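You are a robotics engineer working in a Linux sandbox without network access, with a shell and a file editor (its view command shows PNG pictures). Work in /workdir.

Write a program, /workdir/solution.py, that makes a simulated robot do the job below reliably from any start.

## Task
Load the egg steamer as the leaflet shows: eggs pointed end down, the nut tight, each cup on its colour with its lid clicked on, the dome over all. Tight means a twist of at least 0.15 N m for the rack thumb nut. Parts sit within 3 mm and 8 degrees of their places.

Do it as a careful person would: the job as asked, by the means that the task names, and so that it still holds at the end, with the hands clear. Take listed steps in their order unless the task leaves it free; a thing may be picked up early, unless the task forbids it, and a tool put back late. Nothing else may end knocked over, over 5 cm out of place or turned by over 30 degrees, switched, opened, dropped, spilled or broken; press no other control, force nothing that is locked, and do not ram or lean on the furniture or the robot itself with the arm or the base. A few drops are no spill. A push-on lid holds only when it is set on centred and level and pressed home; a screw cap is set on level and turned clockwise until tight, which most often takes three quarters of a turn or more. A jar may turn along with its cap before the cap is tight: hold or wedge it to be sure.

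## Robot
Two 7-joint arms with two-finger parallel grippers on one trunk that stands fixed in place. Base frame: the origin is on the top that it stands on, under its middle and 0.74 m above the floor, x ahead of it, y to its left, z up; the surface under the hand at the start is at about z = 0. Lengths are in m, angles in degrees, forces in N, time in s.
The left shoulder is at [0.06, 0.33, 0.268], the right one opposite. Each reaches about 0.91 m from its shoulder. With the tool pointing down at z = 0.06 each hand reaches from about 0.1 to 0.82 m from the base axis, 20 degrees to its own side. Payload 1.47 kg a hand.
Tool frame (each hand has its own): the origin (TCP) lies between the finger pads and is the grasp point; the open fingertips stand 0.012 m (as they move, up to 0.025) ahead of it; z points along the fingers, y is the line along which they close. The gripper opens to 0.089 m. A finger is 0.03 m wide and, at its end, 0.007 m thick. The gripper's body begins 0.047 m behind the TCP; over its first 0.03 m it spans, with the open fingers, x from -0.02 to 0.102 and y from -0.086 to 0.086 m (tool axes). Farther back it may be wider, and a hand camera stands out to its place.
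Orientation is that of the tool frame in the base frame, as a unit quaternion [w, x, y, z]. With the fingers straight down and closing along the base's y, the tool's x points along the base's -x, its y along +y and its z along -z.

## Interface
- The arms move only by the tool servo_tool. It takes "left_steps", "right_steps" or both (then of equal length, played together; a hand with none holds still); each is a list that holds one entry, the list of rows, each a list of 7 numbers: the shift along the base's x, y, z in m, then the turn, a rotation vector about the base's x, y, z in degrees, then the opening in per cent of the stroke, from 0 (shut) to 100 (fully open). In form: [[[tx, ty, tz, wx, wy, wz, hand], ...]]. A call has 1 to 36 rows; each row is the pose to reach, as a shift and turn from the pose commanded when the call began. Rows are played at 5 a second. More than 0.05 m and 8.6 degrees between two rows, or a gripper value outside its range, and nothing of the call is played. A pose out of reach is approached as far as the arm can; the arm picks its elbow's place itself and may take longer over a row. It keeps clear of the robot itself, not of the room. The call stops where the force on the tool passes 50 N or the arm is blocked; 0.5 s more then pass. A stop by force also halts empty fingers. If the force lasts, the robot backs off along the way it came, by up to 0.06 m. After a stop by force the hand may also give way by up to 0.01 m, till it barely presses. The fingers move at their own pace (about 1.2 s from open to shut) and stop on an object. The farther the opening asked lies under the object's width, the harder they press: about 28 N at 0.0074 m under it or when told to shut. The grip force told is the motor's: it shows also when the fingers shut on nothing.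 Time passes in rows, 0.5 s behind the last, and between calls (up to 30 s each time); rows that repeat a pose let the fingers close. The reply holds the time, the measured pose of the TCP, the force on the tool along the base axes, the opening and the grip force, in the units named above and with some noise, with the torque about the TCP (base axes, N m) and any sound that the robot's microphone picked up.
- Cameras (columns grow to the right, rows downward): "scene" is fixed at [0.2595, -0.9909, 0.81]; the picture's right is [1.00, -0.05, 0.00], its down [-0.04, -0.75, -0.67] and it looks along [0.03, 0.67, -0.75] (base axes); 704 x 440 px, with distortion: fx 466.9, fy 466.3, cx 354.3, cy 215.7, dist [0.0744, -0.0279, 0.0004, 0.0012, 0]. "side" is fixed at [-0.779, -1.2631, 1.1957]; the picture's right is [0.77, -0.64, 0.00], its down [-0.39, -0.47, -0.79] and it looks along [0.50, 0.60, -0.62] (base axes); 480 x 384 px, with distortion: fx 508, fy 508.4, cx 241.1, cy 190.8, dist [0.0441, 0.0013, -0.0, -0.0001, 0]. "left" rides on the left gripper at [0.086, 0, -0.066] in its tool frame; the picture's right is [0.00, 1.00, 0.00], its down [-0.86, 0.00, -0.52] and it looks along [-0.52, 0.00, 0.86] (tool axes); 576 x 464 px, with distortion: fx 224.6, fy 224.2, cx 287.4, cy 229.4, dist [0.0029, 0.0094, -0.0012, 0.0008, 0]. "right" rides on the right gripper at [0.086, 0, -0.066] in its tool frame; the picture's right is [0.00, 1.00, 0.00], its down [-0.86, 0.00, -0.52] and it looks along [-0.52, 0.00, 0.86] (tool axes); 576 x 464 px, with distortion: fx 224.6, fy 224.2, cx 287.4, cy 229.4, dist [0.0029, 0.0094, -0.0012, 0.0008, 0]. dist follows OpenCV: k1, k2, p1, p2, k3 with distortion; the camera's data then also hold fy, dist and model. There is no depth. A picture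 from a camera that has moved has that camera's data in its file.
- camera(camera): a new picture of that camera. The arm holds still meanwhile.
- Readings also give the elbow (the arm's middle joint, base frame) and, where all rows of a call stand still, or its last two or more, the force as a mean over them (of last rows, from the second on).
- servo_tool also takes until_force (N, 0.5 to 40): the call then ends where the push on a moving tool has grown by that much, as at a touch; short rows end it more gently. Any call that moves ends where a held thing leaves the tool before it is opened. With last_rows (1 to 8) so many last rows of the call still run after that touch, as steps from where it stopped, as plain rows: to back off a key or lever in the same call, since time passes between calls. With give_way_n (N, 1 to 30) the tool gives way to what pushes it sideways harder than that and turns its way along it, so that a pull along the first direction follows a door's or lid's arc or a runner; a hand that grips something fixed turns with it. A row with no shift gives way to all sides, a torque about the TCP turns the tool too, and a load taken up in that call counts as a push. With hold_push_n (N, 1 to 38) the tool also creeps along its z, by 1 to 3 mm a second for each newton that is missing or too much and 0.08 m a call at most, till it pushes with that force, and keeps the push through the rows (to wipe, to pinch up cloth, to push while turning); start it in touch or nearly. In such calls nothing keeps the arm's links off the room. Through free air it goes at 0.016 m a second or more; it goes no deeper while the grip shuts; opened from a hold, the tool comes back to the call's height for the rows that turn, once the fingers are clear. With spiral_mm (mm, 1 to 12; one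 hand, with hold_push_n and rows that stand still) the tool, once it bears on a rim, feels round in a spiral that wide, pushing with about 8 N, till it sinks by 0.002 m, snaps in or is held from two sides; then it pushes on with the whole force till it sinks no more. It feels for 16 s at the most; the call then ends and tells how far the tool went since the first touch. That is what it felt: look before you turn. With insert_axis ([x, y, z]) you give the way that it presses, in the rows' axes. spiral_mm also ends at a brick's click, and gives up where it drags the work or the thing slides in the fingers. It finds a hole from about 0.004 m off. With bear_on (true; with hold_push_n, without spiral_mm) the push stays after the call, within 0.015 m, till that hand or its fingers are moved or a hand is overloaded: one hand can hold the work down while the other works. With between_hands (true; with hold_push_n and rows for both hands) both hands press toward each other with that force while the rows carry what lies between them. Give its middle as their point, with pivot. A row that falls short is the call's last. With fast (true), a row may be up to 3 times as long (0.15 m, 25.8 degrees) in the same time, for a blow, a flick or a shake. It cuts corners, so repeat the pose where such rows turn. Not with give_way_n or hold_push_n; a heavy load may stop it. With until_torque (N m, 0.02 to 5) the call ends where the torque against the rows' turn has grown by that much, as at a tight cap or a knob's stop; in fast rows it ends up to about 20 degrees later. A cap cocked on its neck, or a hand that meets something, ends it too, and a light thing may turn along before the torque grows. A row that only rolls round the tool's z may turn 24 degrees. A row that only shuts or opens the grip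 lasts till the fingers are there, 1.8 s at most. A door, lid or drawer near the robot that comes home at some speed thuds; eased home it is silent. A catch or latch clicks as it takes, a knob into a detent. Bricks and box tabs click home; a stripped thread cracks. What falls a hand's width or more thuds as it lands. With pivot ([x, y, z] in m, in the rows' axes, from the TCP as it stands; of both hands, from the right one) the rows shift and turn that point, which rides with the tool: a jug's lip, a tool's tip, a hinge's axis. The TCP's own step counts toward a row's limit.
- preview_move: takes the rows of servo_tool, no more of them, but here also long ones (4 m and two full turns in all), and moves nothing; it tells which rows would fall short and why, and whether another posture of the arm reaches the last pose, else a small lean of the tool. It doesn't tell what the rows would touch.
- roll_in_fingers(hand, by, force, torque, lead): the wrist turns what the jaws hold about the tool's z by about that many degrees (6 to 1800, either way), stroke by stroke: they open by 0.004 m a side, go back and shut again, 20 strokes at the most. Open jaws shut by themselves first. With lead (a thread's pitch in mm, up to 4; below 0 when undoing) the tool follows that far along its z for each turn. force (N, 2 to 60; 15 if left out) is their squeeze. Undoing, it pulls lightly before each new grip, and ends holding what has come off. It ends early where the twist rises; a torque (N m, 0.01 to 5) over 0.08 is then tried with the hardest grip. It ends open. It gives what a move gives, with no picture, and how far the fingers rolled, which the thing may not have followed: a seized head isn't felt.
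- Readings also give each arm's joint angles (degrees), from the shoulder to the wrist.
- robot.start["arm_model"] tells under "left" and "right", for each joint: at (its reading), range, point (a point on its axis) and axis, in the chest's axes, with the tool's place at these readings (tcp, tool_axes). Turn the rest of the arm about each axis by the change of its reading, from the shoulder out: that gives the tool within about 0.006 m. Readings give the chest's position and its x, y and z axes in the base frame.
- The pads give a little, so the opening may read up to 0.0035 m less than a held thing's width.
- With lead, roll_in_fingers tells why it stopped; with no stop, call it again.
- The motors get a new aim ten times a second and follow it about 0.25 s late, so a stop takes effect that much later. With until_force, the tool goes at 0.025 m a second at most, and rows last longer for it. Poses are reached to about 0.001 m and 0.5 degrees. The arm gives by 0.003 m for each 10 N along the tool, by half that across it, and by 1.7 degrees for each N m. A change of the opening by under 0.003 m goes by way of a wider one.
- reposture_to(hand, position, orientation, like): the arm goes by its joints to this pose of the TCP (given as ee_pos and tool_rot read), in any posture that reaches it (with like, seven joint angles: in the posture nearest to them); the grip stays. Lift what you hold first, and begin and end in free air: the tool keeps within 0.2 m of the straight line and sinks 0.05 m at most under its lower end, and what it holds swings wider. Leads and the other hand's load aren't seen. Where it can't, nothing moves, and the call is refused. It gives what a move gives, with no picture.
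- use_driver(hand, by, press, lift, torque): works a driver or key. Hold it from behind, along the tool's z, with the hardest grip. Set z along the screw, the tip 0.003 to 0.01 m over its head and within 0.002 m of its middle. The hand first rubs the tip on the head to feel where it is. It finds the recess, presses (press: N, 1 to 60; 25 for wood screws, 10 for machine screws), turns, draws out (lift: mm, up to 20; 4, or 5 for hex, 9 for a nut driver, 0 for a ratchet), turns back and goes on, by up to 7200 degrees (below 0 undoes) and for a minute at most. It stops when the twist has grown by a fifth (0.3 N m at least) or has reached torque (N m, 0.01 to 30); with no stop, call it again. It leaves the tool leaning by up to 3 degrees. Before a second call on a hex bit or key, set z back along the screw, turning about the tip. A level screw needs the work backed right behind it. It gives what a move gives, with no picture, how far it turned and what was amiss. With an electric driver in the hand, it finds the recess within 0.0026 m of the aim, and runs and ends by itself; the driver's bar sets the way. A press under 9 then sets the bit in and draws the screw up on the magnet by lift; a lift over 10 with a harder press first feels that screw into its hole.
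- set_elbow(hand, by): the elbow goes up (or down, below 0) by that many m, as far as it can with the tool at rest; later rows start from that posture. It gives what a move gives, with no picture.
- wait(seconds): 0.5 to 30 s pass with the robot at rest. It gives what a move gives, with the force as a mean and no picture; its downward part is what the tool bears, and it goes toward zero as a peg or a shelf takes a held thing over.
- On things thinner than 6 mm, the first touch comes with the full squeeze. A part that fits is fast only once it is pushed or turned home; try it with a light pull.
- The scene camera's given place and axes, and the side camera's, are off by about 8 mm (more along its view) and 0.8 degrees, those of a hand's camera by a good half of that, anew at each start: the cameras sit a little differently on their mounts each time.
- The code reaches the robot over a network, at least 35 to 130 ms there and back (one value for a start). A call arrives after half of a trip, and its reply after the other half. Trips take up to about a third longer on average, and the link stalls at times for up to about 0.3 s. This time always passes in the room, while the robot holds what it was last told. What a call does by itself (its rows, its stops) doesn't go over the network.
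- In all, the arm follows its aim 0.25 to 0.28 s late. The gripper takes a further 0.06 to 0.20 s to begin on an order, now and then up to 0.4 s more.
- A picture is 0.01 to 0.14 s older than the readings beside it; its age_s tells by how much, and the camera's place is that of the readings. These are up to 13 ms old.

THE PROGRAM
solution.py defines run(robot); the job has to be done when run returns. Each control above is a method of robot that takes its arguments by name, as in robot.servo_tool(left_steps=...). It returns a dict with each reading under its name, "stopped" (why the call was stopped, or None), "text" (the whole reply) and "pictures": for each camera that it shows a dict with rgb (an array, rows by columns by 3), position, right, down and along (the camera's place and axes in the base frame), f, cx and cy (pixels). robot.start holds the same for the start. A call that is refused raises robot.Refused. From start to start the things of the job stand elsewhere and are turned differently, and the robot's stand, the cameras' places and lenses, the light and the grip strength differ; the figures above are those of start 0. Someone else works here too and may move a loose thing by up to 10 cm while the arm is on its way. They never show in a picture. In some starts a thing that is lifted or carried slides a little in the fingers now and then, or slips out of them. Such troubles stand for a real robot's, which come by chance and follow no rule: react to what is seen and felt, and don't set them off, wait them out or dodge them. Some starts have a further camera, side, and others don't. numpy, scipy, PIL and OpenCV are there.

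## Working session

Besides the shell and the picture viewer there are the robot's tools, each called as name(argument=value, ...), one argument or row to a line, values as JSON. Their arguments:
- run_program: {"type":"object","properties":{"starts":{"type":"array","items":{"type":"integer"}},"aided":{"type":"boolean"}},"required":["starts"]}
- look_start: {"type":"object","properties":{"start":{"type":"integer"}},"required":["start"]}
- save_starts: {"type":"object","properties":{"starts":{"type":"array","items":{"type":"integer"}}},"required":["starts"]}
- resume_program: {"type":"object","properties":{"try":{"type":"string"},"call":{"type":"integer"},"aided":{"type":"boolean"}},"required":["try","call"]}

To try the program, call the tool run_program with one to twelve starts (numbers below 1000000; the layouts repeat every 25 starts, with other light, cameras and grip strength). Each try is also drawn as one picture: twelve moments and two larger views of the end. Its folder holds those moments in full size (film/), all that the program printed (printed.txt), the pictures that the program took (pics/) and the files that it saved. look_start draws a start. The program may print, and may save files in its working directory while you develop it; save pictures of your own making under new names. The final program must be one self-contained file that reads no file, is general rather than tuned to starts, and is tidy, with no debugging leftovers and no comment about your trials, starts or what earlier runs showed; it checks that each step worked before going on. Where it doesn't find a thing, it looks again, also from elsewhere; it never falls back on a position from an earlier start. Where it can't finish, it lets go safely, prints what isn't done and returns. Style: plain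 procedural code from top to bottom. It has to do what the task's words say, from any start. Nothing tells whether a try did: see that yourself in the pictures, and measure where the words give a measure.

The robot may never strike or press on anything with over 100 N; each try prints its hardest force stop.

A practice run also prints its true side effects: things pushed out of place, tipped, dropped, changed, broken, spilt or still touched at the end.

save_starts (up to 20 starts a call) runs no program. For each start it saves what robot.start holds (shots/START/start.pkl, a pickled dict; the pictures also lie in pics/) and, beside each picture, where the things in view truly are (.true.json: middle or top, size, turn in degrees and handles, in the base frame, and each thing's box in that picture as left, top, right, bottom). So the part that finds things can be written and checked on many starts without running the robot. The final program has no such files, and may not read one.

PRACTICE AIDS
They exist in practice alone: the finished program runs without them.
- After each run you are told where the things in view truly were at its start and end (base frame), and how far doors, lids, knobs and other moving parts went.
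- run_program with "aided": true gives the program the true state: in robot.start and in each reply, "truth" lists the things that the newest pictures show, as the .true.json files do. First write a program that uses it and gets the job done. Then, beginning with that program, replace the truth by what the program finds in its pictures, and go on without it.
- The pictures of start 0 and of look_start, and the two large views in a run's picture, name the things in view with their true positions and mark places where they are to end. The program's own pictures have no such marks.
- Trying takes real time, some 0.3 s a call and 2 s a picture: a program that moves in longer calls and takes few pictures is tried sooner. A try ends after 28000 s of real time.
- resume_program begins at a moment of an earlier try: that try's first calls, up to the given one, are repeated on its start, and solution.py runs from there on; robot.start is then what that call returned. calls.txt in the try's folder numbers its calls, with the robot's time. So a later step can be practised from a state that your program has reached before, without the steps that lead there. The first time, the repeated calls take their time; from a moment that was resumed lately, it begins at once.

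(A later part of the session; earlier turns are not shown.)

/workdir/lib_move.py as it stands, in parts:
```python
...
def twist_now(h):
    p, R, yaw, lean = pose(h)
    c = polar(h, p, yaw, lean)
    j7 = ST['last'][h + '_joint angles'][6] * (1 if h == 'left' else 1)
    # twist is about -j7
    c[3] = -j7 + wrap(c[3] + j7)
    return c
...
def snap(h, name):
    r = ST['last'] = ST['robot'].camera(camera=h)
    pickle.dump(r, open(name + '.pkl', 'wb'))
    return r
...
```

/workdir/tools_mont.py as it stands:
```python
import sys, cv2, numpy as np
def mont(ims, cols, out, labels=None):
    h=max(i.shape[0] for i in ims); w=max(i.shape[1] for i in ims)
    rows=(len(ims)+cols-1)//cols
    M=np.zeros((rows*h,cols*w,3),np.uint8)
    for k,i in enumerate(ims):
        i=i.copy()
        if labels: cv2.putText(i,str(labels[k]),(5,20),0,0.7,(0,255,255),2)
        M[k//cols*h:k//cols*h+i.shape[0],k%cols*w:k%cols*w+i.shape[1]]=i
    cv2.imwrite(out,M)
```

run_program(
  starts=[0],
  aided=true,
)

```text
start 0: the program crashed; ended at 6 s after 2 calls; force stops 0; side effects: none; picture: runs/005_start0/film.png
truly, at the start (base frame, m): egg steamer base middle [0.32, -0.209, 0.039], turned -80.0 degrees; egg rack middle [0.398, 0.052, 0.01], turned -58.0 degrees; brown egg middle [0.164, 0.069, 0.032], turned -91.0 degrees; brown egg middle [0.163, 0.011, 0.032], turned -91.0 degrees; brown egg middle [0.163, -0.047, 0.032], turned -91.0 degrees; brown egg middle [0.222, 0.068, 0.032], turned -91.0 degrees; brown egg middle [0.221, 0.01, 0.032], turned -91.0 degrees; brown egg middle [0.221, -0.048, 0.032], turned -91.0 degrees; tier post middle [0.123, 0.2, 0.041], turned -76.0 degrees; cup rack middle [0.36, 0.268, 0.01], turned -119.0 degrees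; green egg bite cup middle [0.161, -0.291, 0.015], turned -113.0 degrees; orange egg bite cup middle [0.19, -0.368, 0.015], turned -117.0 degrees; green egg bite cup middle [0.319, -0.392, 0.015], turned -81.0 degrees; orange egg bite cup middle [0.236, -0.449, 0.015], turned -91.0 degrees; steamer dome middle [0.457, -0.43, 0.075], turned -88.0 degrees; rack thumb nut middle [0.203, 0.199, 0.009], turned -102.0 degrees
truly, at the end (base frame, m): egg steamer base middle [0.32, -0.209, 0.039], turned -80.0 degrees; egg rack middle [0.398, 0.052, 0.01], turned -58.0 degrees; brown egg middle [0.164, 0.069, 0.032], turned -91.0 degrees; brown egg middle [0.163, 0.011, 0.032], turned -91.0 degrees; brown egg middle [0.163, -0.047, 0.032], turned -91.0 degrees; brown egg middle [0.222, 0.068, 0.032], turned -91.0 degrees; brown egg middle [0.221, 0.01, 0.032], turned -91.0 degrees; brown egg middle [0.221, -0.048, 0.032], turned -91.0 degrees; tier post middle [0.123, 0.2, 0.041], turned -76.0 degrees; cup rack middle [0.36, 0.268, 0.01], turned -119.0 degrees; green egg bite cup middle [0.161, -0.291, 0.015], turned -113.0 degrees; orange egg bite cup middle [0.19, -0.368, 0.015], turned -117.0 degrees; green egg bite cup middle [0.319, -0.392, 0.015], turned -81.0 degrees; orange egg bite cup middle [0.236, -0.449, 0.015], turned -91.0 degrees; steamer dome middle [0.457, -0.43, 0.075], turned -88.0 degrees; rack thumb nut middle [0.203, 0.199, 0.009], turned -102.0 degrees
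Traceback (most recent call last):
  File "solution.py", line 80, in run
    aim('left', CR, d, yaw, lean, f'Lcr{k}'); k += 1
    ~~~^^^^^^^^^^^^^^^^^^^^^^^^^^^^^^^^^^^^^
  File "solution.py", line 72, in aim
    go(h, p, yaw, lean, g, hold=1)
    ~~^^^^^^^^^^^^^^^^^^^^^^^^^^^^
  File "solution.py", line 60, in go
    r = play(h, poses, g, hold, **kw)
  File "solution.py", line 48, in play
    r = ST['last'] = robot.servo_tool(**{h + '_steps': [rows]}, **kw)
                     ~~~~~~~~~~~~~~~~^^^^^^^^^^^^^^^^^^^^^^^^^^^^^^^^
Refused: row 1 steps farther than a row can; nothing moved
```

```bash
cd /workdir; grep -v '^\.$' runs/005_start0/printed.txt | sed -e 's/  */ /g' | cut -c4-200 | head -90
```

```text
ceback (most recent call last):
le "<frozen runpy>", line 203, in _run_module_as_main
le "<frozen runpy>", line 88, in _run_code
t = runpy.run_path("solution.py")["run"](Robot())
le "solution.py", line 80, in run
m('left', CR, d, yaw, lean, f'Lcr{k}'); k += 1
~^^^^^^^^^^^^^^^^^^^^^^^^^^^^^^^^^^^^^
le "solution.py", line 72, in aim
(h, p, yaw, lean, g, hold=1)
^^^^^^^^^^^^^^^^^^^^^^^^^^^^
le "solution.py", line 60, in go
= play(h, poses, g, hold, **kw)
le "solution.py", line 48, in play
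= ST['last'] = robot.servo_tool(**{h + '_steps': [rows]}, **kw)
~~~~~~~~~~~~~~^^^^^^^^^^^^^^^^^^^^^^^^^^^^^^^^
turn self._answer()
~~~~~~~~~~^^
ise Refused(got["refused"])
used: row 1 steps farther than a row can; nothing moved
```

```bash
cd /workdir; sed -i "s/(1 if h == 'left' else 1)/(-1 if h == 'left' else 1)/" lib_move.py solution.py
```

```text
(no output)
```

run_program(
  starts=[0],
  aided=true,
)

```text
start 0: the program crashed; ended at 3 s after 2 calls; force stops 0; side effects: none; picture: runs/006_start0/film.png
truly, at the start (base frame, m): egg steamer base middle [0.32, -0.209, 0.039], turned -80.0 degrees; egg rack middle [0.398, 0.052, 0.01], turned -58.0 degrees; brown egg middle [0.164, 0.069, 0.032], turned -91.0 degrees; brown egg middle [0.163, 0.011, 0.032], turned -91.0 degrees; brown egg middle [0.163, -0.047, 0.032], turned -91.0 degrees; brown egg middle [0.222, 0.068, 0.032], turned -91.0 degrees; brown egg middle [0.221, 0.01, 0.032], turned -91.0 degrees; brown egg middle [0.221, -0.048, 0.032], turned -91.0 degrees; tier post middle [0.123, 0.2, 0.041], turned -76.0 degrees; cup rack middle [0.36, 0.268, 0.01], turned -119.0 degrees; green egg bite cup middle [0.161, -0.291, 0.015], turned -113.0 degrees; orange egg bite cup middle [0.19, -0.368, 0.015], turned -117.0 degrees; green egg bite cup middle [0.319, -0.392, 0.015], turned -81.0 degrees; orange egg bite cup middle [0.236, -0.449, 0.015], turned -91.0 degrees; steamer dome middle [0.457, -0.43, 0.075], turned -88.0 degrees; rack thumb nut middle [0.203, 0.199, 0.009], turned -102.0 degrees
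truly, at the end (base frame, m): egg steamer base middle [0.32, -0.209, 0.039], turned -80.0 degrees; egg rack middle [0.398, 0.052, 0.01], turned -58.0 degrees; brown egg middle [0.164, 0.069, 0.032], turned -91.0 degrees; brown egg middle [0.163, 0.011, 0.032], turned -91.0 degrees; brown egg middle [0.163, -0.047, 0.032], turned -91.0 degrees; brown egg middle [0.222, 0.068, 0.032], turned -91.0 degrees; brown egg middle [0.221, 0.01, 0.032], turned -91.0 degrees; brown egg middle [0.221, -0.048, 0.032], turned -91.0 degrees; tier post middle [0.123, 0.2, 0.041], turned -76.0 degrees; cup rack middle [0.36, 0.268, 0.01], turned -119.0 degrees; green egg bite cup middle [0.161, -0.291, 0.015], turned -113.0 degrees; orange egg bite cup middle [0.19, -0.368, 0.015], turned -117.0 degrees; green egg bite cup middle [0.319, -0.392, 0.015], turned -81.0 degrees; orange egg bite cup middle [0.236, -0.449, 0.015], turned -91.0 degrees; steamer dome middle [0.457, -0.43, 0.075], turned -88.0 degrees; rack thumb nut middle [0.203, 0.199, 0.009], turned -102.0 degrees
go left [0.317 0.268 0.158] 0 0 err [ 0.1 -2.  -0.5] [0. 0. 0.] tw -166 [24.0, -38.4, -10.2, 161.8, -7.6, 56.4, -159.8]
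Traceback (most recent call last):
  File "solution.py", line 80, in run
    aim('left', CR, d, yaw, lean, f'Lcr{k}'); k += 1
    ~~~^^^^^^^^^^^^^^^^^^^^^^^^^^^^^^^^^^^^^
  File "solution.py", line 72, in aim
    go(h, p, yaw, lean, g, hold=1)
    ~~^^^^^^^^^^^^^^^^^^^^^^^^^^^^
  File "solution.py", line 53, in go
    a = twist_now(h); b = polar(h, np.array(p, float), yaw, lean)
  File "solution.py", line 29, in twist_now
    p, R, yaw, lean = pose(h)
                      ~~~~^^^
  File "solution.py", line 20, in pose
    r = ST['last']; R = quat_R(r[h + '_tool_rot'])
                               ~^^^^^^^^^^^^^^^^^
KeyError: 'left_tool_rot'
```

```bash
cd /workdir; grep -v '^\.$' runs/006_start0/printed.txt | sed -e 's/  */ /g; s/, / /g; s/^go //' | cut -c1-200 | head -90
```

```text
left [0.317 0.268 0.158] 0 0 err [ 0.1 -2. -0.5] [0. 0. 0.] tw -166 [24.0 -38.4 -10.2 161.8 -7.6 56.4 -159.8]
Traceback (most recent call last):
 File "solution.py" line 80 in run
 aim('left' CR d yaw lean f'Lcr{k}'); k += 1
 ~~~^^^^^^^^^^^^^^^^^^^^^^^^^^^^^^^^^^^^^
 File "solution.py" line 72 in aim
 go(h p yaw lean g hold=1)
 ~~^^^^^^^^^^^^^^^^^^^^^^^^^^^^
 File "solution.py" line 53 in go
 a = twist_now(h); b = polar(h np.array(p float) yaw lean)
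 File "solution.py" line 29 in twist_now
 p R yaw lean = pose(h)
 ~~~~^^^
 File "solution.py" line 20 in pose
 r = ST['last']; R = quat_R(r[h + '_tool_rot'])
 ~^^^^^^^^^^^^^^^^^
KeyError: 'left_tool_rot'
```

```bash
cd /workdir; sed -i "s/    r = ST\['last'\] = ST\['robot'\].camera(camera=h)/    r = ST['robot'].camera(camera=h); r['reading'] = ST['last']/" lib_move.py solution.py; python3 -c "
import pickle
r=pickle.load(open('runs/003_start0/b0.pkl','rb')); print(r.keys()); p=r['pictures']['left']; print({k:v for k,v in p.items() if k!='rgb'}); print(r['truth'][:2])"
```

```text
dict_keys(['stopped', 'text', 'taken', 'truth', 'pictures'])
{'position': array([0.3094, 0.0512, 0.1364]), 'right': array([-1.1e-03,  1.0e+00,  6.0e-04]), 'down': array([8.554e-01, 6.000e-04, 5.179e-01]), 'along': array([ 0.5179,  0.001 , -0.8554]), 'f': 224.6, 'cx': 287.4, 'cy': 229.4, 'fy': 224.2, 'dist': array([ 0.0029,  0.0094, -0.0012,  0.0008,  0.    ]), 'model': 'radial', 'age_s': 0.13}
[{'name': 'egg steamer base', 'centre': [0.32, -0.209, 0.039], 'size': [0.18, 0.18, 0.078], 'yaw': -80.0, 'tilt': 0, 'foot_top_z': [0.0, 0.078]}, {'name': 'egg rack', 'centre': [0.398, 0.052, 0.01], 'size': [0.156, 0.156, 0.02], 'yaw': -58.0, 'tilt': 0, 'foot_top_z': [0.0, 0.02]}]
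```

run_program(
  starts=[0],
  aided=true,
)

```text
start 0: the program ran to its end; ended at 191 s after 134 calls; force stops 0; side effects: none; picture: runs/007_start0/film.png
truly, at the start (base frame, m): egg steamer base middle [0.32, -0.209, 0.039], turned -80.0 degrees; egg rack middle [0.398, 0.052, 0.01], turned -58.0 degrees; brown egg middle [0.164, 0.069, 0.032], turned -91.0 degrees; brown egg middle [0.163, 0.011, 0.032], turned -91.0 degrees; brown egg middle [0.163, -0.047, 0.032], turned -91.0 degrees; brown egg middle [0.222, 0.068, 0.032], turned -91.0 degrees; brown egg middle [0.221, 0.01, 0.032], turned -91.0 degrees; brown egg middle [0.221, -0.048, 0.032], turned -91.0 degrees; tier post middle [0.123, 0.2, 0.041], turned -76.0 degrees; cup rack middle [0.36, 0.268, 0.01], turned -119.0 degrees; green egg bite cup middle [0.161, -0.291, 0.015], turned -113.0 degrees; orange egg bite cup middle [0.19, -0.368, 0.015], turned -117.0 degrees; green egg bite cup middle [0.319, -0.392, 0.015], turned -81.0 degrees; orange egg bite cup middle [0.236, -0.449, 0.015], turned -91.0 degrees; steamer dome middle [0.457, -0.43, 0.075], turned -88.0 degrees; rack thumb nut middle [0.203, 0.199, 0.009], turned -102.0 degrees
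truly, at the end (base frame, m): egg steamer base middle [0.32, -0.209, 0.039], turned -80.0 degrees; egg rack middle [0.398, 0.052, 0.01], turned -58.0 degrees; brown egg middle [0.164, 0.069, 0.032], turned -91.0 degrees; brown egg middle [0.163, 0.011, 0.032], turned -91.0 degrees; brown egg middle [0.163, -0.047, 0.032], turned -91.0 degrees; brown egg middle [0.222, 0.068, 0.032], turned -91.0 degrees; brown egg middle [0.221, 0.01, 0.032], turned -91.0 degrees; brown egg middle [0.221, -0.048, 0.032], turned -91.0 degrees; tier post middle [0.123, 0.2, 0.041], turned -76.0 degrees; cup rack middle [0.36, 0.268, 0.01], turned -119.0 degrees; green egg bite cup middle [0.161, -0.291, 0.015], turned -113.0 degrees; orange egg bite cup middle [0.19, -0.368, 0.015], turned -117.0 degrees; green egg bite cup middle [0.319, -0.392, 0.015], turned -81.0 degrees; orange egg bite cup middle [0.236, -0.449, 0.015], turned -91.0 degrees; steamer dome middle [0.457, -0.43, 0.075], turned -88.0 degrees; rack thumb nut middle [0.203, 0.199, 0.009], turned -102.0 degrees
6.0]
go right [ 0.3  -0.55  0.25] 120 0 err [-0.9 -1.4 -2. ] [-0.1  0.1  0.2] tw -17 [7.2, -40.1, -40.3, 139.6, -25.8, 74.7, 41.4]
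go right [ 0.234 -0.446  0.091] 120 0 err [ 3.9 -0.1  1.8] [ 0.1  0.4 -0.3] tw -26 [-3.0, -51.3, -39.0, 174.8, -36.7, 55.8, 53.2]
go right [ 0.239 -0.467  0.08 ] 100 25 err [-2.5 -1.5 -1.1] [-0.3  0.2  0. ] tw -43 [10.6, -30.4, -63.8, 158.6, -15.5, 58.7, 46.2]
go right [ 0.235 -0.451  0.083] 60 10 err [-0.1 -0.2  0. ] [-0.1 -0.3  0.1] tw -85 [-17.1, -45.4, -36.2, 176.1, -20.6, 47.4, 90.6]
go right [ 0.215 -0.461  0.078] 30 30 err [-0.1  1.5 -0.4] [ 0.3  0.1 -0.3] tw -110 [-30.5, -60.6, -67.1, 181.0, -32.9, 49.4, 100.4]
go right [ 0.257 -0.596  0.072] 30 0 err [-0.9 -0.4 -0.7] [-0.1 -0.3  0.1] tw -97 [6.4, -19.1, -64.2, 155.6, -29.3, 36.4, 117.6]
go right [ 0.247 -0.618  0.07 ] 80 25 err [0.8 0.2 0.5] [-0.1  0.   0.2] tw -43 [36.1, -39.4, -99.7, 135.2, -26.0, 61.9, 58.0]
go right [ 0.265 -0.618  0.068] 130 30 err [ 0.  -0.1  1. ] [ 0.1 -0.3 -0. ] tw 5 [59.8, -47.0, -105.7, 121.2, -38.8, 84.0, 29.2]
go right [ 0.3  -0.55  0.25] 120 0 err [ 0.7 -0.4 -0.4] [-0.2  0.1 -0.3] tw -17 [20.8, -48.7, -48.2, 138.2, -34.8, 81.0, 50.8]
go right [ 0.457 -0.473  0.258] 90 0 err [ 1.2  1.3 -0.3] [0.2 0.2 0.1] tw -70 [37.5, -16.6, -51.9, 122.2, -13.8, 69.1, 81.8]
go right [ 0.365 -0.54   0.254] 50 25 err [-2.4  0.5  0.6] [-0.1 -0.  -0.1] tw -95 [16.1, -37.4, -55.0, 135.1, -5.7, 65.3, 98.9]
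go right [ 0.414 -0.43   0.258] 0 0 err [ 0.  -1.  -0.4] [ 0.1 -0.1  0.1] tw -164 [4.2, -22.0, -17.7, 132.7, -6.9, 68.3, 170.1]
go right [ 0.501 -0.482  0.248] 130 10 err [ 0.6 -0.7 -0.4] [ 0.1 -0.1  0.1] tw -31 [15.1, 7.4, -38.7, 105.2, 9.3, 78.2, 23.5]
t 293.6171259880066
.
.
.
.
.
.
.
.
.
.
.
.
.
.
.
.
.
.
.
.
.
.
.
.
.
.
.
.
.
.
.
.
.
.
.
.
.
.
.
.
.
.
.
.
.
.
.
.
.
.
.
.
.
.
.
.
.
.
.
.
.
.
.
.
.
.
.
.
.
.
.
.
.
.
.
.
.
.
.
.
.
.
.
.
.
.
.
.
.
.
.
.
.
.
.
.
.
.
.
.
.
.
.
.
.
.
.
.
.
.
.
.
.
.
.
.
.
.
.
.
.
.
.
.
.
.
.
.
.
.
.
.
.
.
.
.
.
.
.
.
.
.
.
.
.
.
.
.
.
.
.
.
.
.
.
.
.
.
.
.
.
.
.
.
.
.
.
.
.
.
.
.
.
.
.
.
.
.
.
.
.
.
.
.
.
.
.
.
.
.
.
.
.
.
.
.
.
.
.
.
.
.
.
.
.
.
.
.
.
.
.
.
.
.
.
.
.
.
.
.
.
.
.
.
.
.
.
.
.
.
.
.
.
.
.
.
.
.
.
.
.
.
.
.
.
.
.
.
.
.
.
.
.
.
.
.
.
.
.
.
.
.
.
.
.
.
.
.
.
.
.
.
.
.
.
.
.
.
.
.
.
.
.
.
.
.
.
.
.
.
.
.
.
.
.
.
.
.
.
.
.
.
.
.
.
.
.
.
.
.
.
.
.
.
.
.
.
.
.
.
.
.
.
.
.
.
.
.
.
.
.
.
.
.
.
.
.
.
.
.
.
.
.
.
.
.
.
.
.
.
.
.
.
.
.
.
.
.
.
.
.
.
.
.
.
.
.
.
.
.
.
.
.
.
.
.
.
.
.
.
.
.
.
.
.
.
.
.
.
.
.
.
.
.
.
.
.
.
.
.
```

```bash
cd /workdir; grep -v '^\.$' runs/007_start0/printed.txt | sed -e 's/  */ /g; s/, / /g; s/^go //' | cut -c1-200 | head -90
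```

```text
left [0.317 0.268 0.158] 0 0 err [ 0.2 -1.7 -0.3] [0. 0. 0.] tw -166 [24.0 -38.4 -10.3 161.7 -7.6 56.5 -159.8]
left [0.347 0.257 0.115] 40 0 err [-0.3 1. 0.5] [ 0.1 0. -0. ] tw -126 [17.5 -24.4 -3.6 160.6 -2.3 43.8 -124.1]
left [0.361 0.271 0.081] 80 0 err [ 0.1 0.2 -0.5] [-0.1 -0.1 0. ] tw -89 [10.0 -15.8 1.1 161.0 0.5 34.6 -89.3]
left [0.35 0.285 0.115] 120 -20 err [0.2 0.8 0.2] [-0. 0.1 0.2] tw -51 [8.0 -32.1 -8.8 169.8 23.0 34.0 -78.0]
left [0.401 0.253 0.158] 160 0 err [-0.3 0.1 0.3] [ 0.2 -0. -0. ] tw -7 [-7.5 -19.2 19.9 147.4 8.1 50.9 -13.9]
left [0.388 0.278 0.093] 200 15 err [-0.2 -0. -1.5] [-0.2 0.1 -0.2] tw 29 [-14.8 -3.0 20.1 143.2 9.3 53.7 18.5]
left [0.358 0.265 0.081] 240 0 err [ 0.2 -0.1 0.8] [ 0.2 -0.4 0. ] tw 72 [-17.2 -18.8 32.4 160.9 16.6 36.0 60.3]
left [0.362 0.258 0.164] 280 -20 err [ 0.2 -0.5 1.1] [-0. -0. 0.3] tw 113 [-30.8 -29.6 52.5 145.9 5.9 62.7 113.0]
left [0.333 0.291 0.111] 320 10 err [-0.7 1.4 -0.7] [ 0. -0.3 -0.3] tw 148 [-23.1 -40.5 33.7 170.0 40.6 43.8 115.6]
left [0.323 0.255 0.069] 200 -31 err [ 0.3 -1.3 0.4] [ 0.1 -0.2 -0. ] tw 36 [23.7 -28.2 -5.7 177.8 -78.4 21.8 110.6]
left [0.38 0.045 0.115] 200 -20 err [ 0.8 -1.1 -0.5] [ 0.1 -0.1 0.1] tw 62 [43.8 -0.8 4.1 141.0 -32.3 36.6 93.7]
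left [0.397 0.049 0.081] 250 0 err [-0.1 1.4 -0.5] [-0.2 0.1 0. ] tw 110 [38.0 7.6 1.6 134.8 0.2 37.4 109.4]
left [0.411 0.015 0.109] 290 -31 err [-0.9 -0.3 0.8] [-0.1 -0.2 -0.1] tw 152 [52.4 30.8 -5.7 94.6 -9.0 83.4 160.0]
left [0.397 0.055 0.081] 100 0 err [0.1 0.9 0.1] [ 0.1 0.3 -0. ] tw -41 [31.1 7.4 7.9 135.0 -1.5 38.0 -39.8]
left [0.408 0.064 0.134] 50 -20 err [0.2 0.8 1.3] [-0.2 -0.1 0. ] tw -93 [21.4 4.0 7.6 129.1 24.3 53.3 -116.7]
left [0.401 0.052 0.081] 0 0 err [-0.7 -0.5 -1.2] [-0.1 -0.1 -0.2] tw -141 [26.9 8.2 12.4 134.4 -2.9 37.4 -138.9]
left [0.361 0.052 0.09 ] 0 20 err [-0.7 -0.5 -0.1] [-0. 0.2 0.1] tw -137 [31.2 -3.1 14.0 150.3 -36.4 22.6 -101.9]
left [0.35 0.1 0.2 ] 100 0 err [0.3 0.2 0.6] [-0.1 0.1 0.1] tw -42 [28.9 -17.5 8.8 139.3 3.3 58.1 -44.3]
left [0.131 0.157 0.142] 100 15 err [0.5 2.4 1. ] [-0.1 -0.1 -0. ] tw -12 [45.9 -45.2 24.5 164.2 12.9 73.4 -23.7]
left [0.151 0.167 0.122] 130 25 err [ 0. -2.3 -1.3] [0.1 0.2 0.1] tw 11 [32.0 -27.8 25.7 158.4 13.4 73.2 -4.3]
left [0.164 0.185 0.122] 160 25 err [-0.2 0.1 0.1] [ 0. 0.1 -0.3] tw 34 [23.5 -32.5 19.6 162.1 18.5 74.4 8.7]
left [0.144 0.192 0.121] 160 15 err [-0.5 0.1 0.2] [-0.1 -0.1 0.2] tw 39 [29.6 -52.1 21.1 171.5 22.6 74.7 11.9]
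left [0.3 0.15 0.2 ] 120 0 err [ 2. 0.1 -1.5] [-0.1 -0.1 -0. ] tw -23 [26.6 -32.7 9.3 151.3 5.6 61.1 -28.3]
left [0.225 0.004 0.123] 120 0 err [-0.1 -0. 0.6] [ 0. -0.2 0.1] tw 3 [34.1 -12.2 29.4 147.0 8.3 43.9 -3.0]
left [0.256 0.01 0.106] 180 25 err [-1.3 -0.1 0.8] [0. 0.4 0.2] tw 58 [24.2 5.7 24.5 132.1 19.0 61.2 37.2]
left [0.259 0.01 0.095] 180 35 err [ 0.2 0.2 -0.5] [-0.3 -0.3 -0.1] tw 58 [22.2 13.9 23.2 126.3 20.6 67.3 33.3]
left [ 0.221 -0.027 0.115] 90 20 err [ 0.4 -1.2 -0. ] [ 0.3 -0.2 -0. ] tw -24 [34.4 11.0 36.4 123.9 -14.1 67.3 -10.8]
left [0.3 0.15 0.2 ] 120 0 err [-1. 2.2 0. ] [-0.5 0. 0.2] tw -23 [20.5 -34.4 14.5 151.6 9.7 62.0 -32.0]
left [0.205 0.19 0.08 ] 100 10 err [ 0.2 -3. -0.8] [ 0.4 -0.1 0. ] tw -36 [30.4 -35.8 23.6 172.3 10.5 50.6 -38.4]
left [0.215 0.185 0.07 ] 130 25 err [0.3 1.6 1. ] [-0.2 -0. -0.1] tw -7 [16.3 -14.2 29.7 157.9 5.0 59.4 -10.0]
left [0.3 0.3 0.25] 120 0 err [-0.2 1.1 0.3] [0.1 0.2 0.1] tw -53 [10.0 -48.6 -2.3 151.9 -1.9 76.8 -51.0]
left [0.3 0.3 0.25] 120 0 err [ 0.7 -0.2 0.1] [ 0.2 -0.4 0.1] tw -53 [10.1 -48.8 -2.0 152.2 -1.8 76.4 -50.8]
left [0.3 0.3 0.25] 120 0 err [-0.2 -0.1 0.3] [-0.3 0.2 -0.4] tw -53 [10.2 -48.5 -2.5 151.9 -1.7 76.8 -51.5]
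left [0.3 0.3 0.25] 120 0 err [-0.1 -0.2 -0.1] [0.2 0.1 0.1] tw -53 [10.1 -48.5 -2.1 151.9 -1.8 76.7 -50.8]
left [0.3 0.3 0.25] 120 0 err [-0.1 -0.2 -0.1] [-0.1 -0.1 -0. ] tw -53 [10.1 -48.8 -2.2 152.2 -1.7 76.5 -50.9]
left [0.3 0.3 0.25] 120 0 err [-0.2 -0.2 -0.2] [-0.1 -0.1 -0. ] tw -53 [10.1 -48.8 -2.2 152.2 -1.7 76.5 -50.9]
left [0.3 0.45 0.25] 120 0 err [ 1.5 -0.1 0.1] [ 0.1 -0.1 -0. ] tw -87 [-0.5 -45.1 -20.3 148.2 -14.7 75.5 -71.3]
t 149.96398043632507
right [ 0.277 -0.209 0.193] 0 0 err [ 0.4 -0.1 0.5] [-0.1 0.2 -0.2] tw 151 [52.4 -48.1 -20.9 159.0 -16.6 68.2 -135.3]
right [ 0.318 -0.208 0.124] 330 0 err [-0.2 1.4 0.9] [-0.3 0.1 -0. ] tw 125 [46.3 -29.9 -21.9 161.1 -14.7 48.1 -112.9]
right [ 0.319 -0.207 0.124] 300 0 err [ 0.2 -0.3 0.3] [ 0. -0.2 0.2] tw 95 [40.3 -29.1 -16.1 161.5 -10.6 46.9 -86.6]
right [ 0.32 -0.21 0.152] 260 -10 err [-0.1 0.2 -1.2] [ 0.2 -0. -0. ] tw 55 [32.5 -37.3 -14.1 164.0 0.3 47.2 -59.4]
right [ 0.347 -0.186 0.146] 220 10 err [ 0.6 -0.1 0.4] [ 0. -0.1 -0.2] tw 13 [24.6 -14.7 3.2 145.0 -1.6 59.3 -11.2]
right [ 0.363 -0.209 0.193] 180 0 err [ 0.4 -1.1 0.5] [0. 0.1 0.2] tw -22 [16.8 -26.1 4.5 147.7 2.3 58.5 19.4]
right [ 0.348 -0.242 0.193] 130 0 err [-1.3 0.3 -0.2] [ 0.2 0.1 -0.2] tw -67 [5.5 -32.7 10.6 152.1 6.8 60.3 61.3]
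right [ 0.32 -0.215 0.17 ] 90 -10 err [ 0.1 0.1 -0.2] [ 0. 0.1 -0.1] tw -114 [-2.1 -34.0 30.7 153.5 8.5 61.1 109.3]
right [ 0.314 -0.225 0.15 ] 70 0 err [ 0.3 -0.2 0.1] [0.1 0.3 0. ] tw -132 [-3.6 -37.5 26.1 160.2 18.9 56.2 116.7]
right [ 0.29 -0.157 0.133] 300 25 err [ 0.5 -0.4 0.1] [-0.1 -0.1 0.2] tw 83 [39.5 -21.1 13.2 155.2 -22.4 57.0 -54.4]
right [ 0.326 -0.174 0.116] 260 25 err [ 0.2 0.4 -0. ] [ 0.2 0.3 -0.2] tw 50 [30.5 -5.6 10.1 142.4 -15.9 63.9 -29.8]
right [ 0.4 -0.1 0.2] 270 0 err [ 0.4 -0.3 1.3] [ 0.1 -0.4 0.2] tw 56 [30.4 -9.7 3.5 132.1 0.6 57.3 -56.6]
right [0.398 0.049 0.081] 270 0 err [-2.1 3. -0.5] [0.1 0.1 0.2] tw 42 [38.8 19.2 10.2 118.7 -4.7 42.5 -38.2]
right [0.415 0.042 0.115] 330 -20 err [ 0.9 -2.4 -0.7] [-0.3 -0.1 -0.1] tw 104 [19.4 22.5 21.8 109.5 12.3 57.1 -117.1]
right [0.381 0.052 0.115] 0 0 err [ 0.3 -0.4 0.2] [ 0. 0.1 -0.1] tw 130 [27.0 14.9 23.9 119.5 -8.0 47.2 -124.2]
right [0.38 0.045 0.115] 200 -20 err [-0.2 0.6 0.9] [ 0.1 -0.2 -0.2] tw -30 [45.9 5.7 5.1 136.3 -28.4 23.2 55.8]
right [0.413 0.043 0.115] 150 0 err [ 0.9 -1. -0.3] [ 0.3 0.4 -0. ] tw -77 [42.1 16.2 4.3 116.1 -0.9 47.7 76.9]
right [0.397 0.055 0.081] 100 0 err [0.9 0.3 1. ] [-0. 0.2 0.1] tw -129 [53.0 19.5 -4.5 117.6 2.3 43.0 126.9]
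right [ 0.4 -0.1 0.25] 150 0 err [-1.5 2.3 0.4] [ 0.3 -0.6 0.2] tw -64 [43.4 -12.6 -8.2 126.5 -2.0 65.3 66.0]
right [ 0.3 -0.55 0.25] 120 0 err [-0.9 -1.4 -2. ] [-0.1 0.1 0.2] tw -17 [7.2 -40.1 -40.3 139.6 -25.8 74.7 41.4]
right [ 0.234 -0.446 0.091] 120 0 err [ 3.9 -0.1 1.8] [ 0.1 0.4 -0.3] tw -26 [-3.0 -51.3 -39.0 174.8 -36.7 55.8 53.2]
right [ 0.239 -0.467 0.08 ] 100 25 err [-2.5 -1.5 -1.1] [-0.3 0.2 0. ] tw -43 [10.6 -30.4 -63.8 158.6 -15.5 58.7 46.2]
right [ 0.235 -0.451 0.083] 60 10 err [-0.1 -0.2 0. ] [-0.1 -0.3 0.1] tw -85 [-17.1 -45.4 -36.2 176.1 -20.6 47.4 90.6]
right [ 0.215 -0.461 0.078] 30 30 err [-0.1 1.5 -0.4] [ 0.3 0.1 -0.3] tw -110 [-30.5 -60.6 -67.1 181.0 -32.9 49.4 100.4]
right [ 0.257 -0.596 0.072] 30 0 err [-0.9 -0.4 -0.7] [-0.1 -0.3 0.1] tw -97 [6.4 -19.1 -64.2 155.6 -29.3 36.4 117.6]
right [ 0.247 -0.618 0.07 ] 80 25 err [0.8 0.2 0.5] [-0.1 0. 0.2] tw -43 [36.1 -39.4 -99.7 135.2 -26.0 61.9 58.0]
right [ 0.265 -0.618 0.068] 130 30 err [ 0. -0.1 1. ] [ 0.1 -0.3 -0. ] tw 5 [59.8 -47.0 -105.7 121.2 -38.8 84.0 29.2]
right [ 0.3 -0.55 0.25] 120 0 err [ 0.7 -0.4 -0.4] [-0.2 0.1 -0.3] tw -17 [20.8 -48.7 -48.2 138.2 -34.8 81.0 50.8]
right [ 0.457 -0.473 0.258] 90 0 err [ 1.2 1.3 -0.3] [0.2 0.2 0.1] tw -70 [37.5 -16.6 -51.9 122.2 -13.8 69.1 81.8]
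right [ 0.365 -0.54 0.254] 50 25 err [-2.4 0.5 0.6] [-0.1 -0. -0.1] tw -95 [16.1 -37.4 -55.0 135.1 -5.7 65.3 98.9]
right [ 0.414 -0.43 0.258] 0 0 err [ 0. -1. -0.4] [ 0.1 -0.1 0.1] tw -164 [4.2 -22.0 -17.7 132.7 -6.9 68.3 170.1]
right [ 0.501 -0.482 0.248] 130 10 err [ 0.6 -0.7 -0.4] [ 0.1 -0.1 0.1] tw -31 [15.1 7.4 -38.7 105.2 9.3 78.2 23.5]
t 293.6171259880066
```

```bash
cd /workdir; cat > tools_view.py <<'E'
import pickle, cv2, numpy as np, glob, sys
from tools_mont import mont
def load(path):
    r=pickle.load(open(path,'rb')); h=list(r['pictures'])[0]; return r['pictures'][h], r
def crops(paths, out, half=80, zoom=3, cols=4, centre=(287,229), gamma=1.0):
    ims=[]
    for p in paths:
        im=load(p)[0]['rgb'][...,::-1]
        x,y=centre
        c=im[max(0,y-half):y+half,max(0,x-half):x+half]
        c=(255*(c/255.)**gamma).astype(np.uint8)
        ims.append(cv2.resize(c,None,fx=zoom,fy=zoom,interpolation=cv2.INTER_CUBIC))
    mont(ims,cols,out,[p.split('/')[-1][:-4] for p in paths])
E
python3 - <<'E'
from tools_view import *
d='runs/007_start0/'
crops([d+f'Lpo{k}.pkl' for k in range(4)]+[d+f'Lnu{k}.pkl' for k in range(2)]+[d+f'Leg{k}.pkl' for k in (1,2)],'tmp/m0.png',half=70,zoom=3,gamma=0.6)
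crops([d+f'Rba{k}.pkl' for k in (1,2,3,4,5,7,9,10)],'tmp/m1.png',half=45,zoom=5)
E
```

```text
(no output)
```

View /workdir/tmp/m0.png

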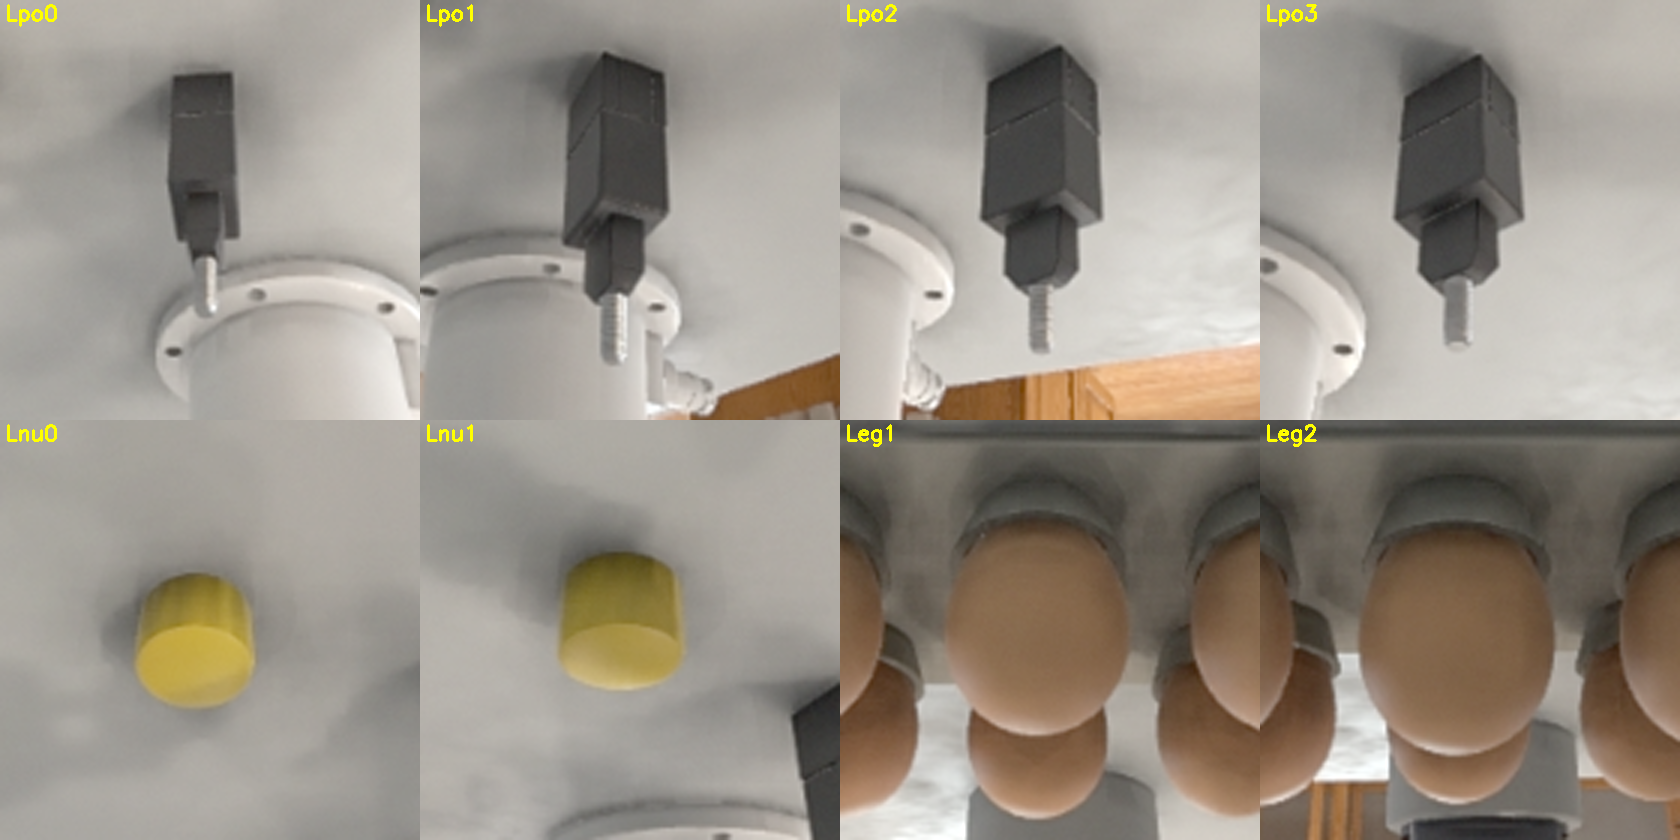

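View /workdir/tmp/m1.png

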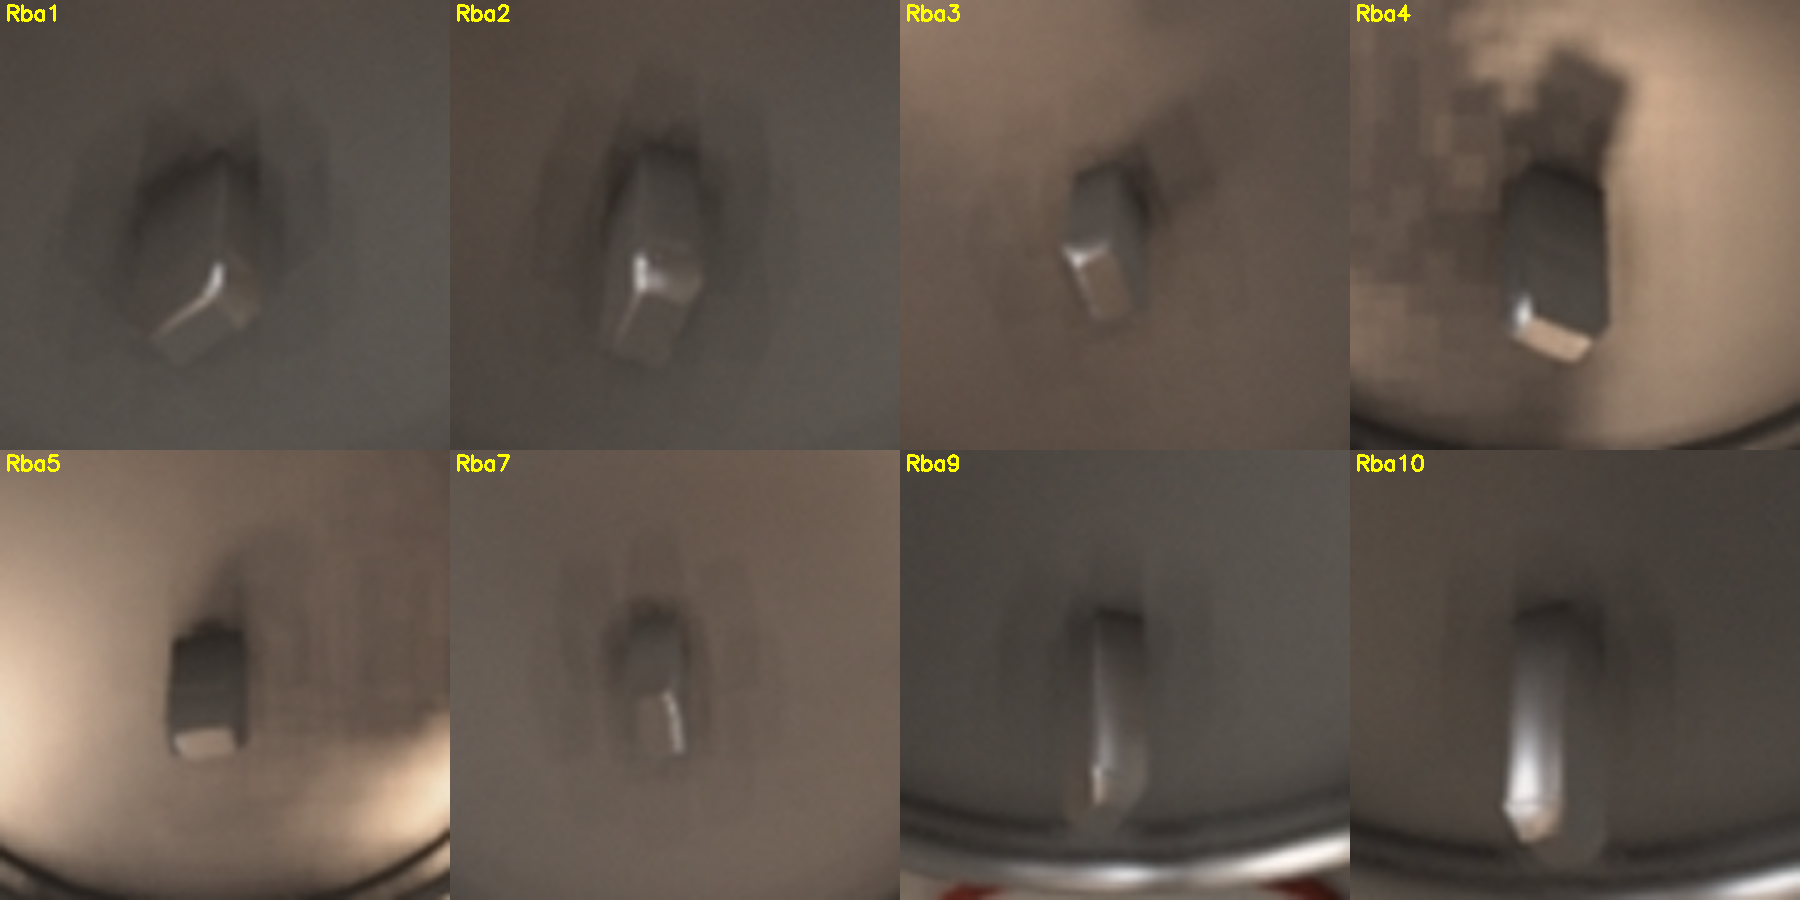

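```bash
cd /workdir; python3 - <<'E'
from tools_view import *
d='runs/007_start0/'
crops([d+f'Rba{k}.pkl' for k in (0,1,4,7,9,10)],'tmp/m1.png',half=190,zoom=1.5,cols=3,gamma=0.7,centre=(287,200))
crops([d+f'Rcu{k}.pkl' for k in (0,1,3)]+[d+f'Rli{k}.pkl' for k in (0,1,2)]+[d+f'Rdo{k}.pkl' for k in (1,3)],'tmp/m0.png',half=70,zoom=3,gamma=0.8)
E
```

```text
(no output)
```

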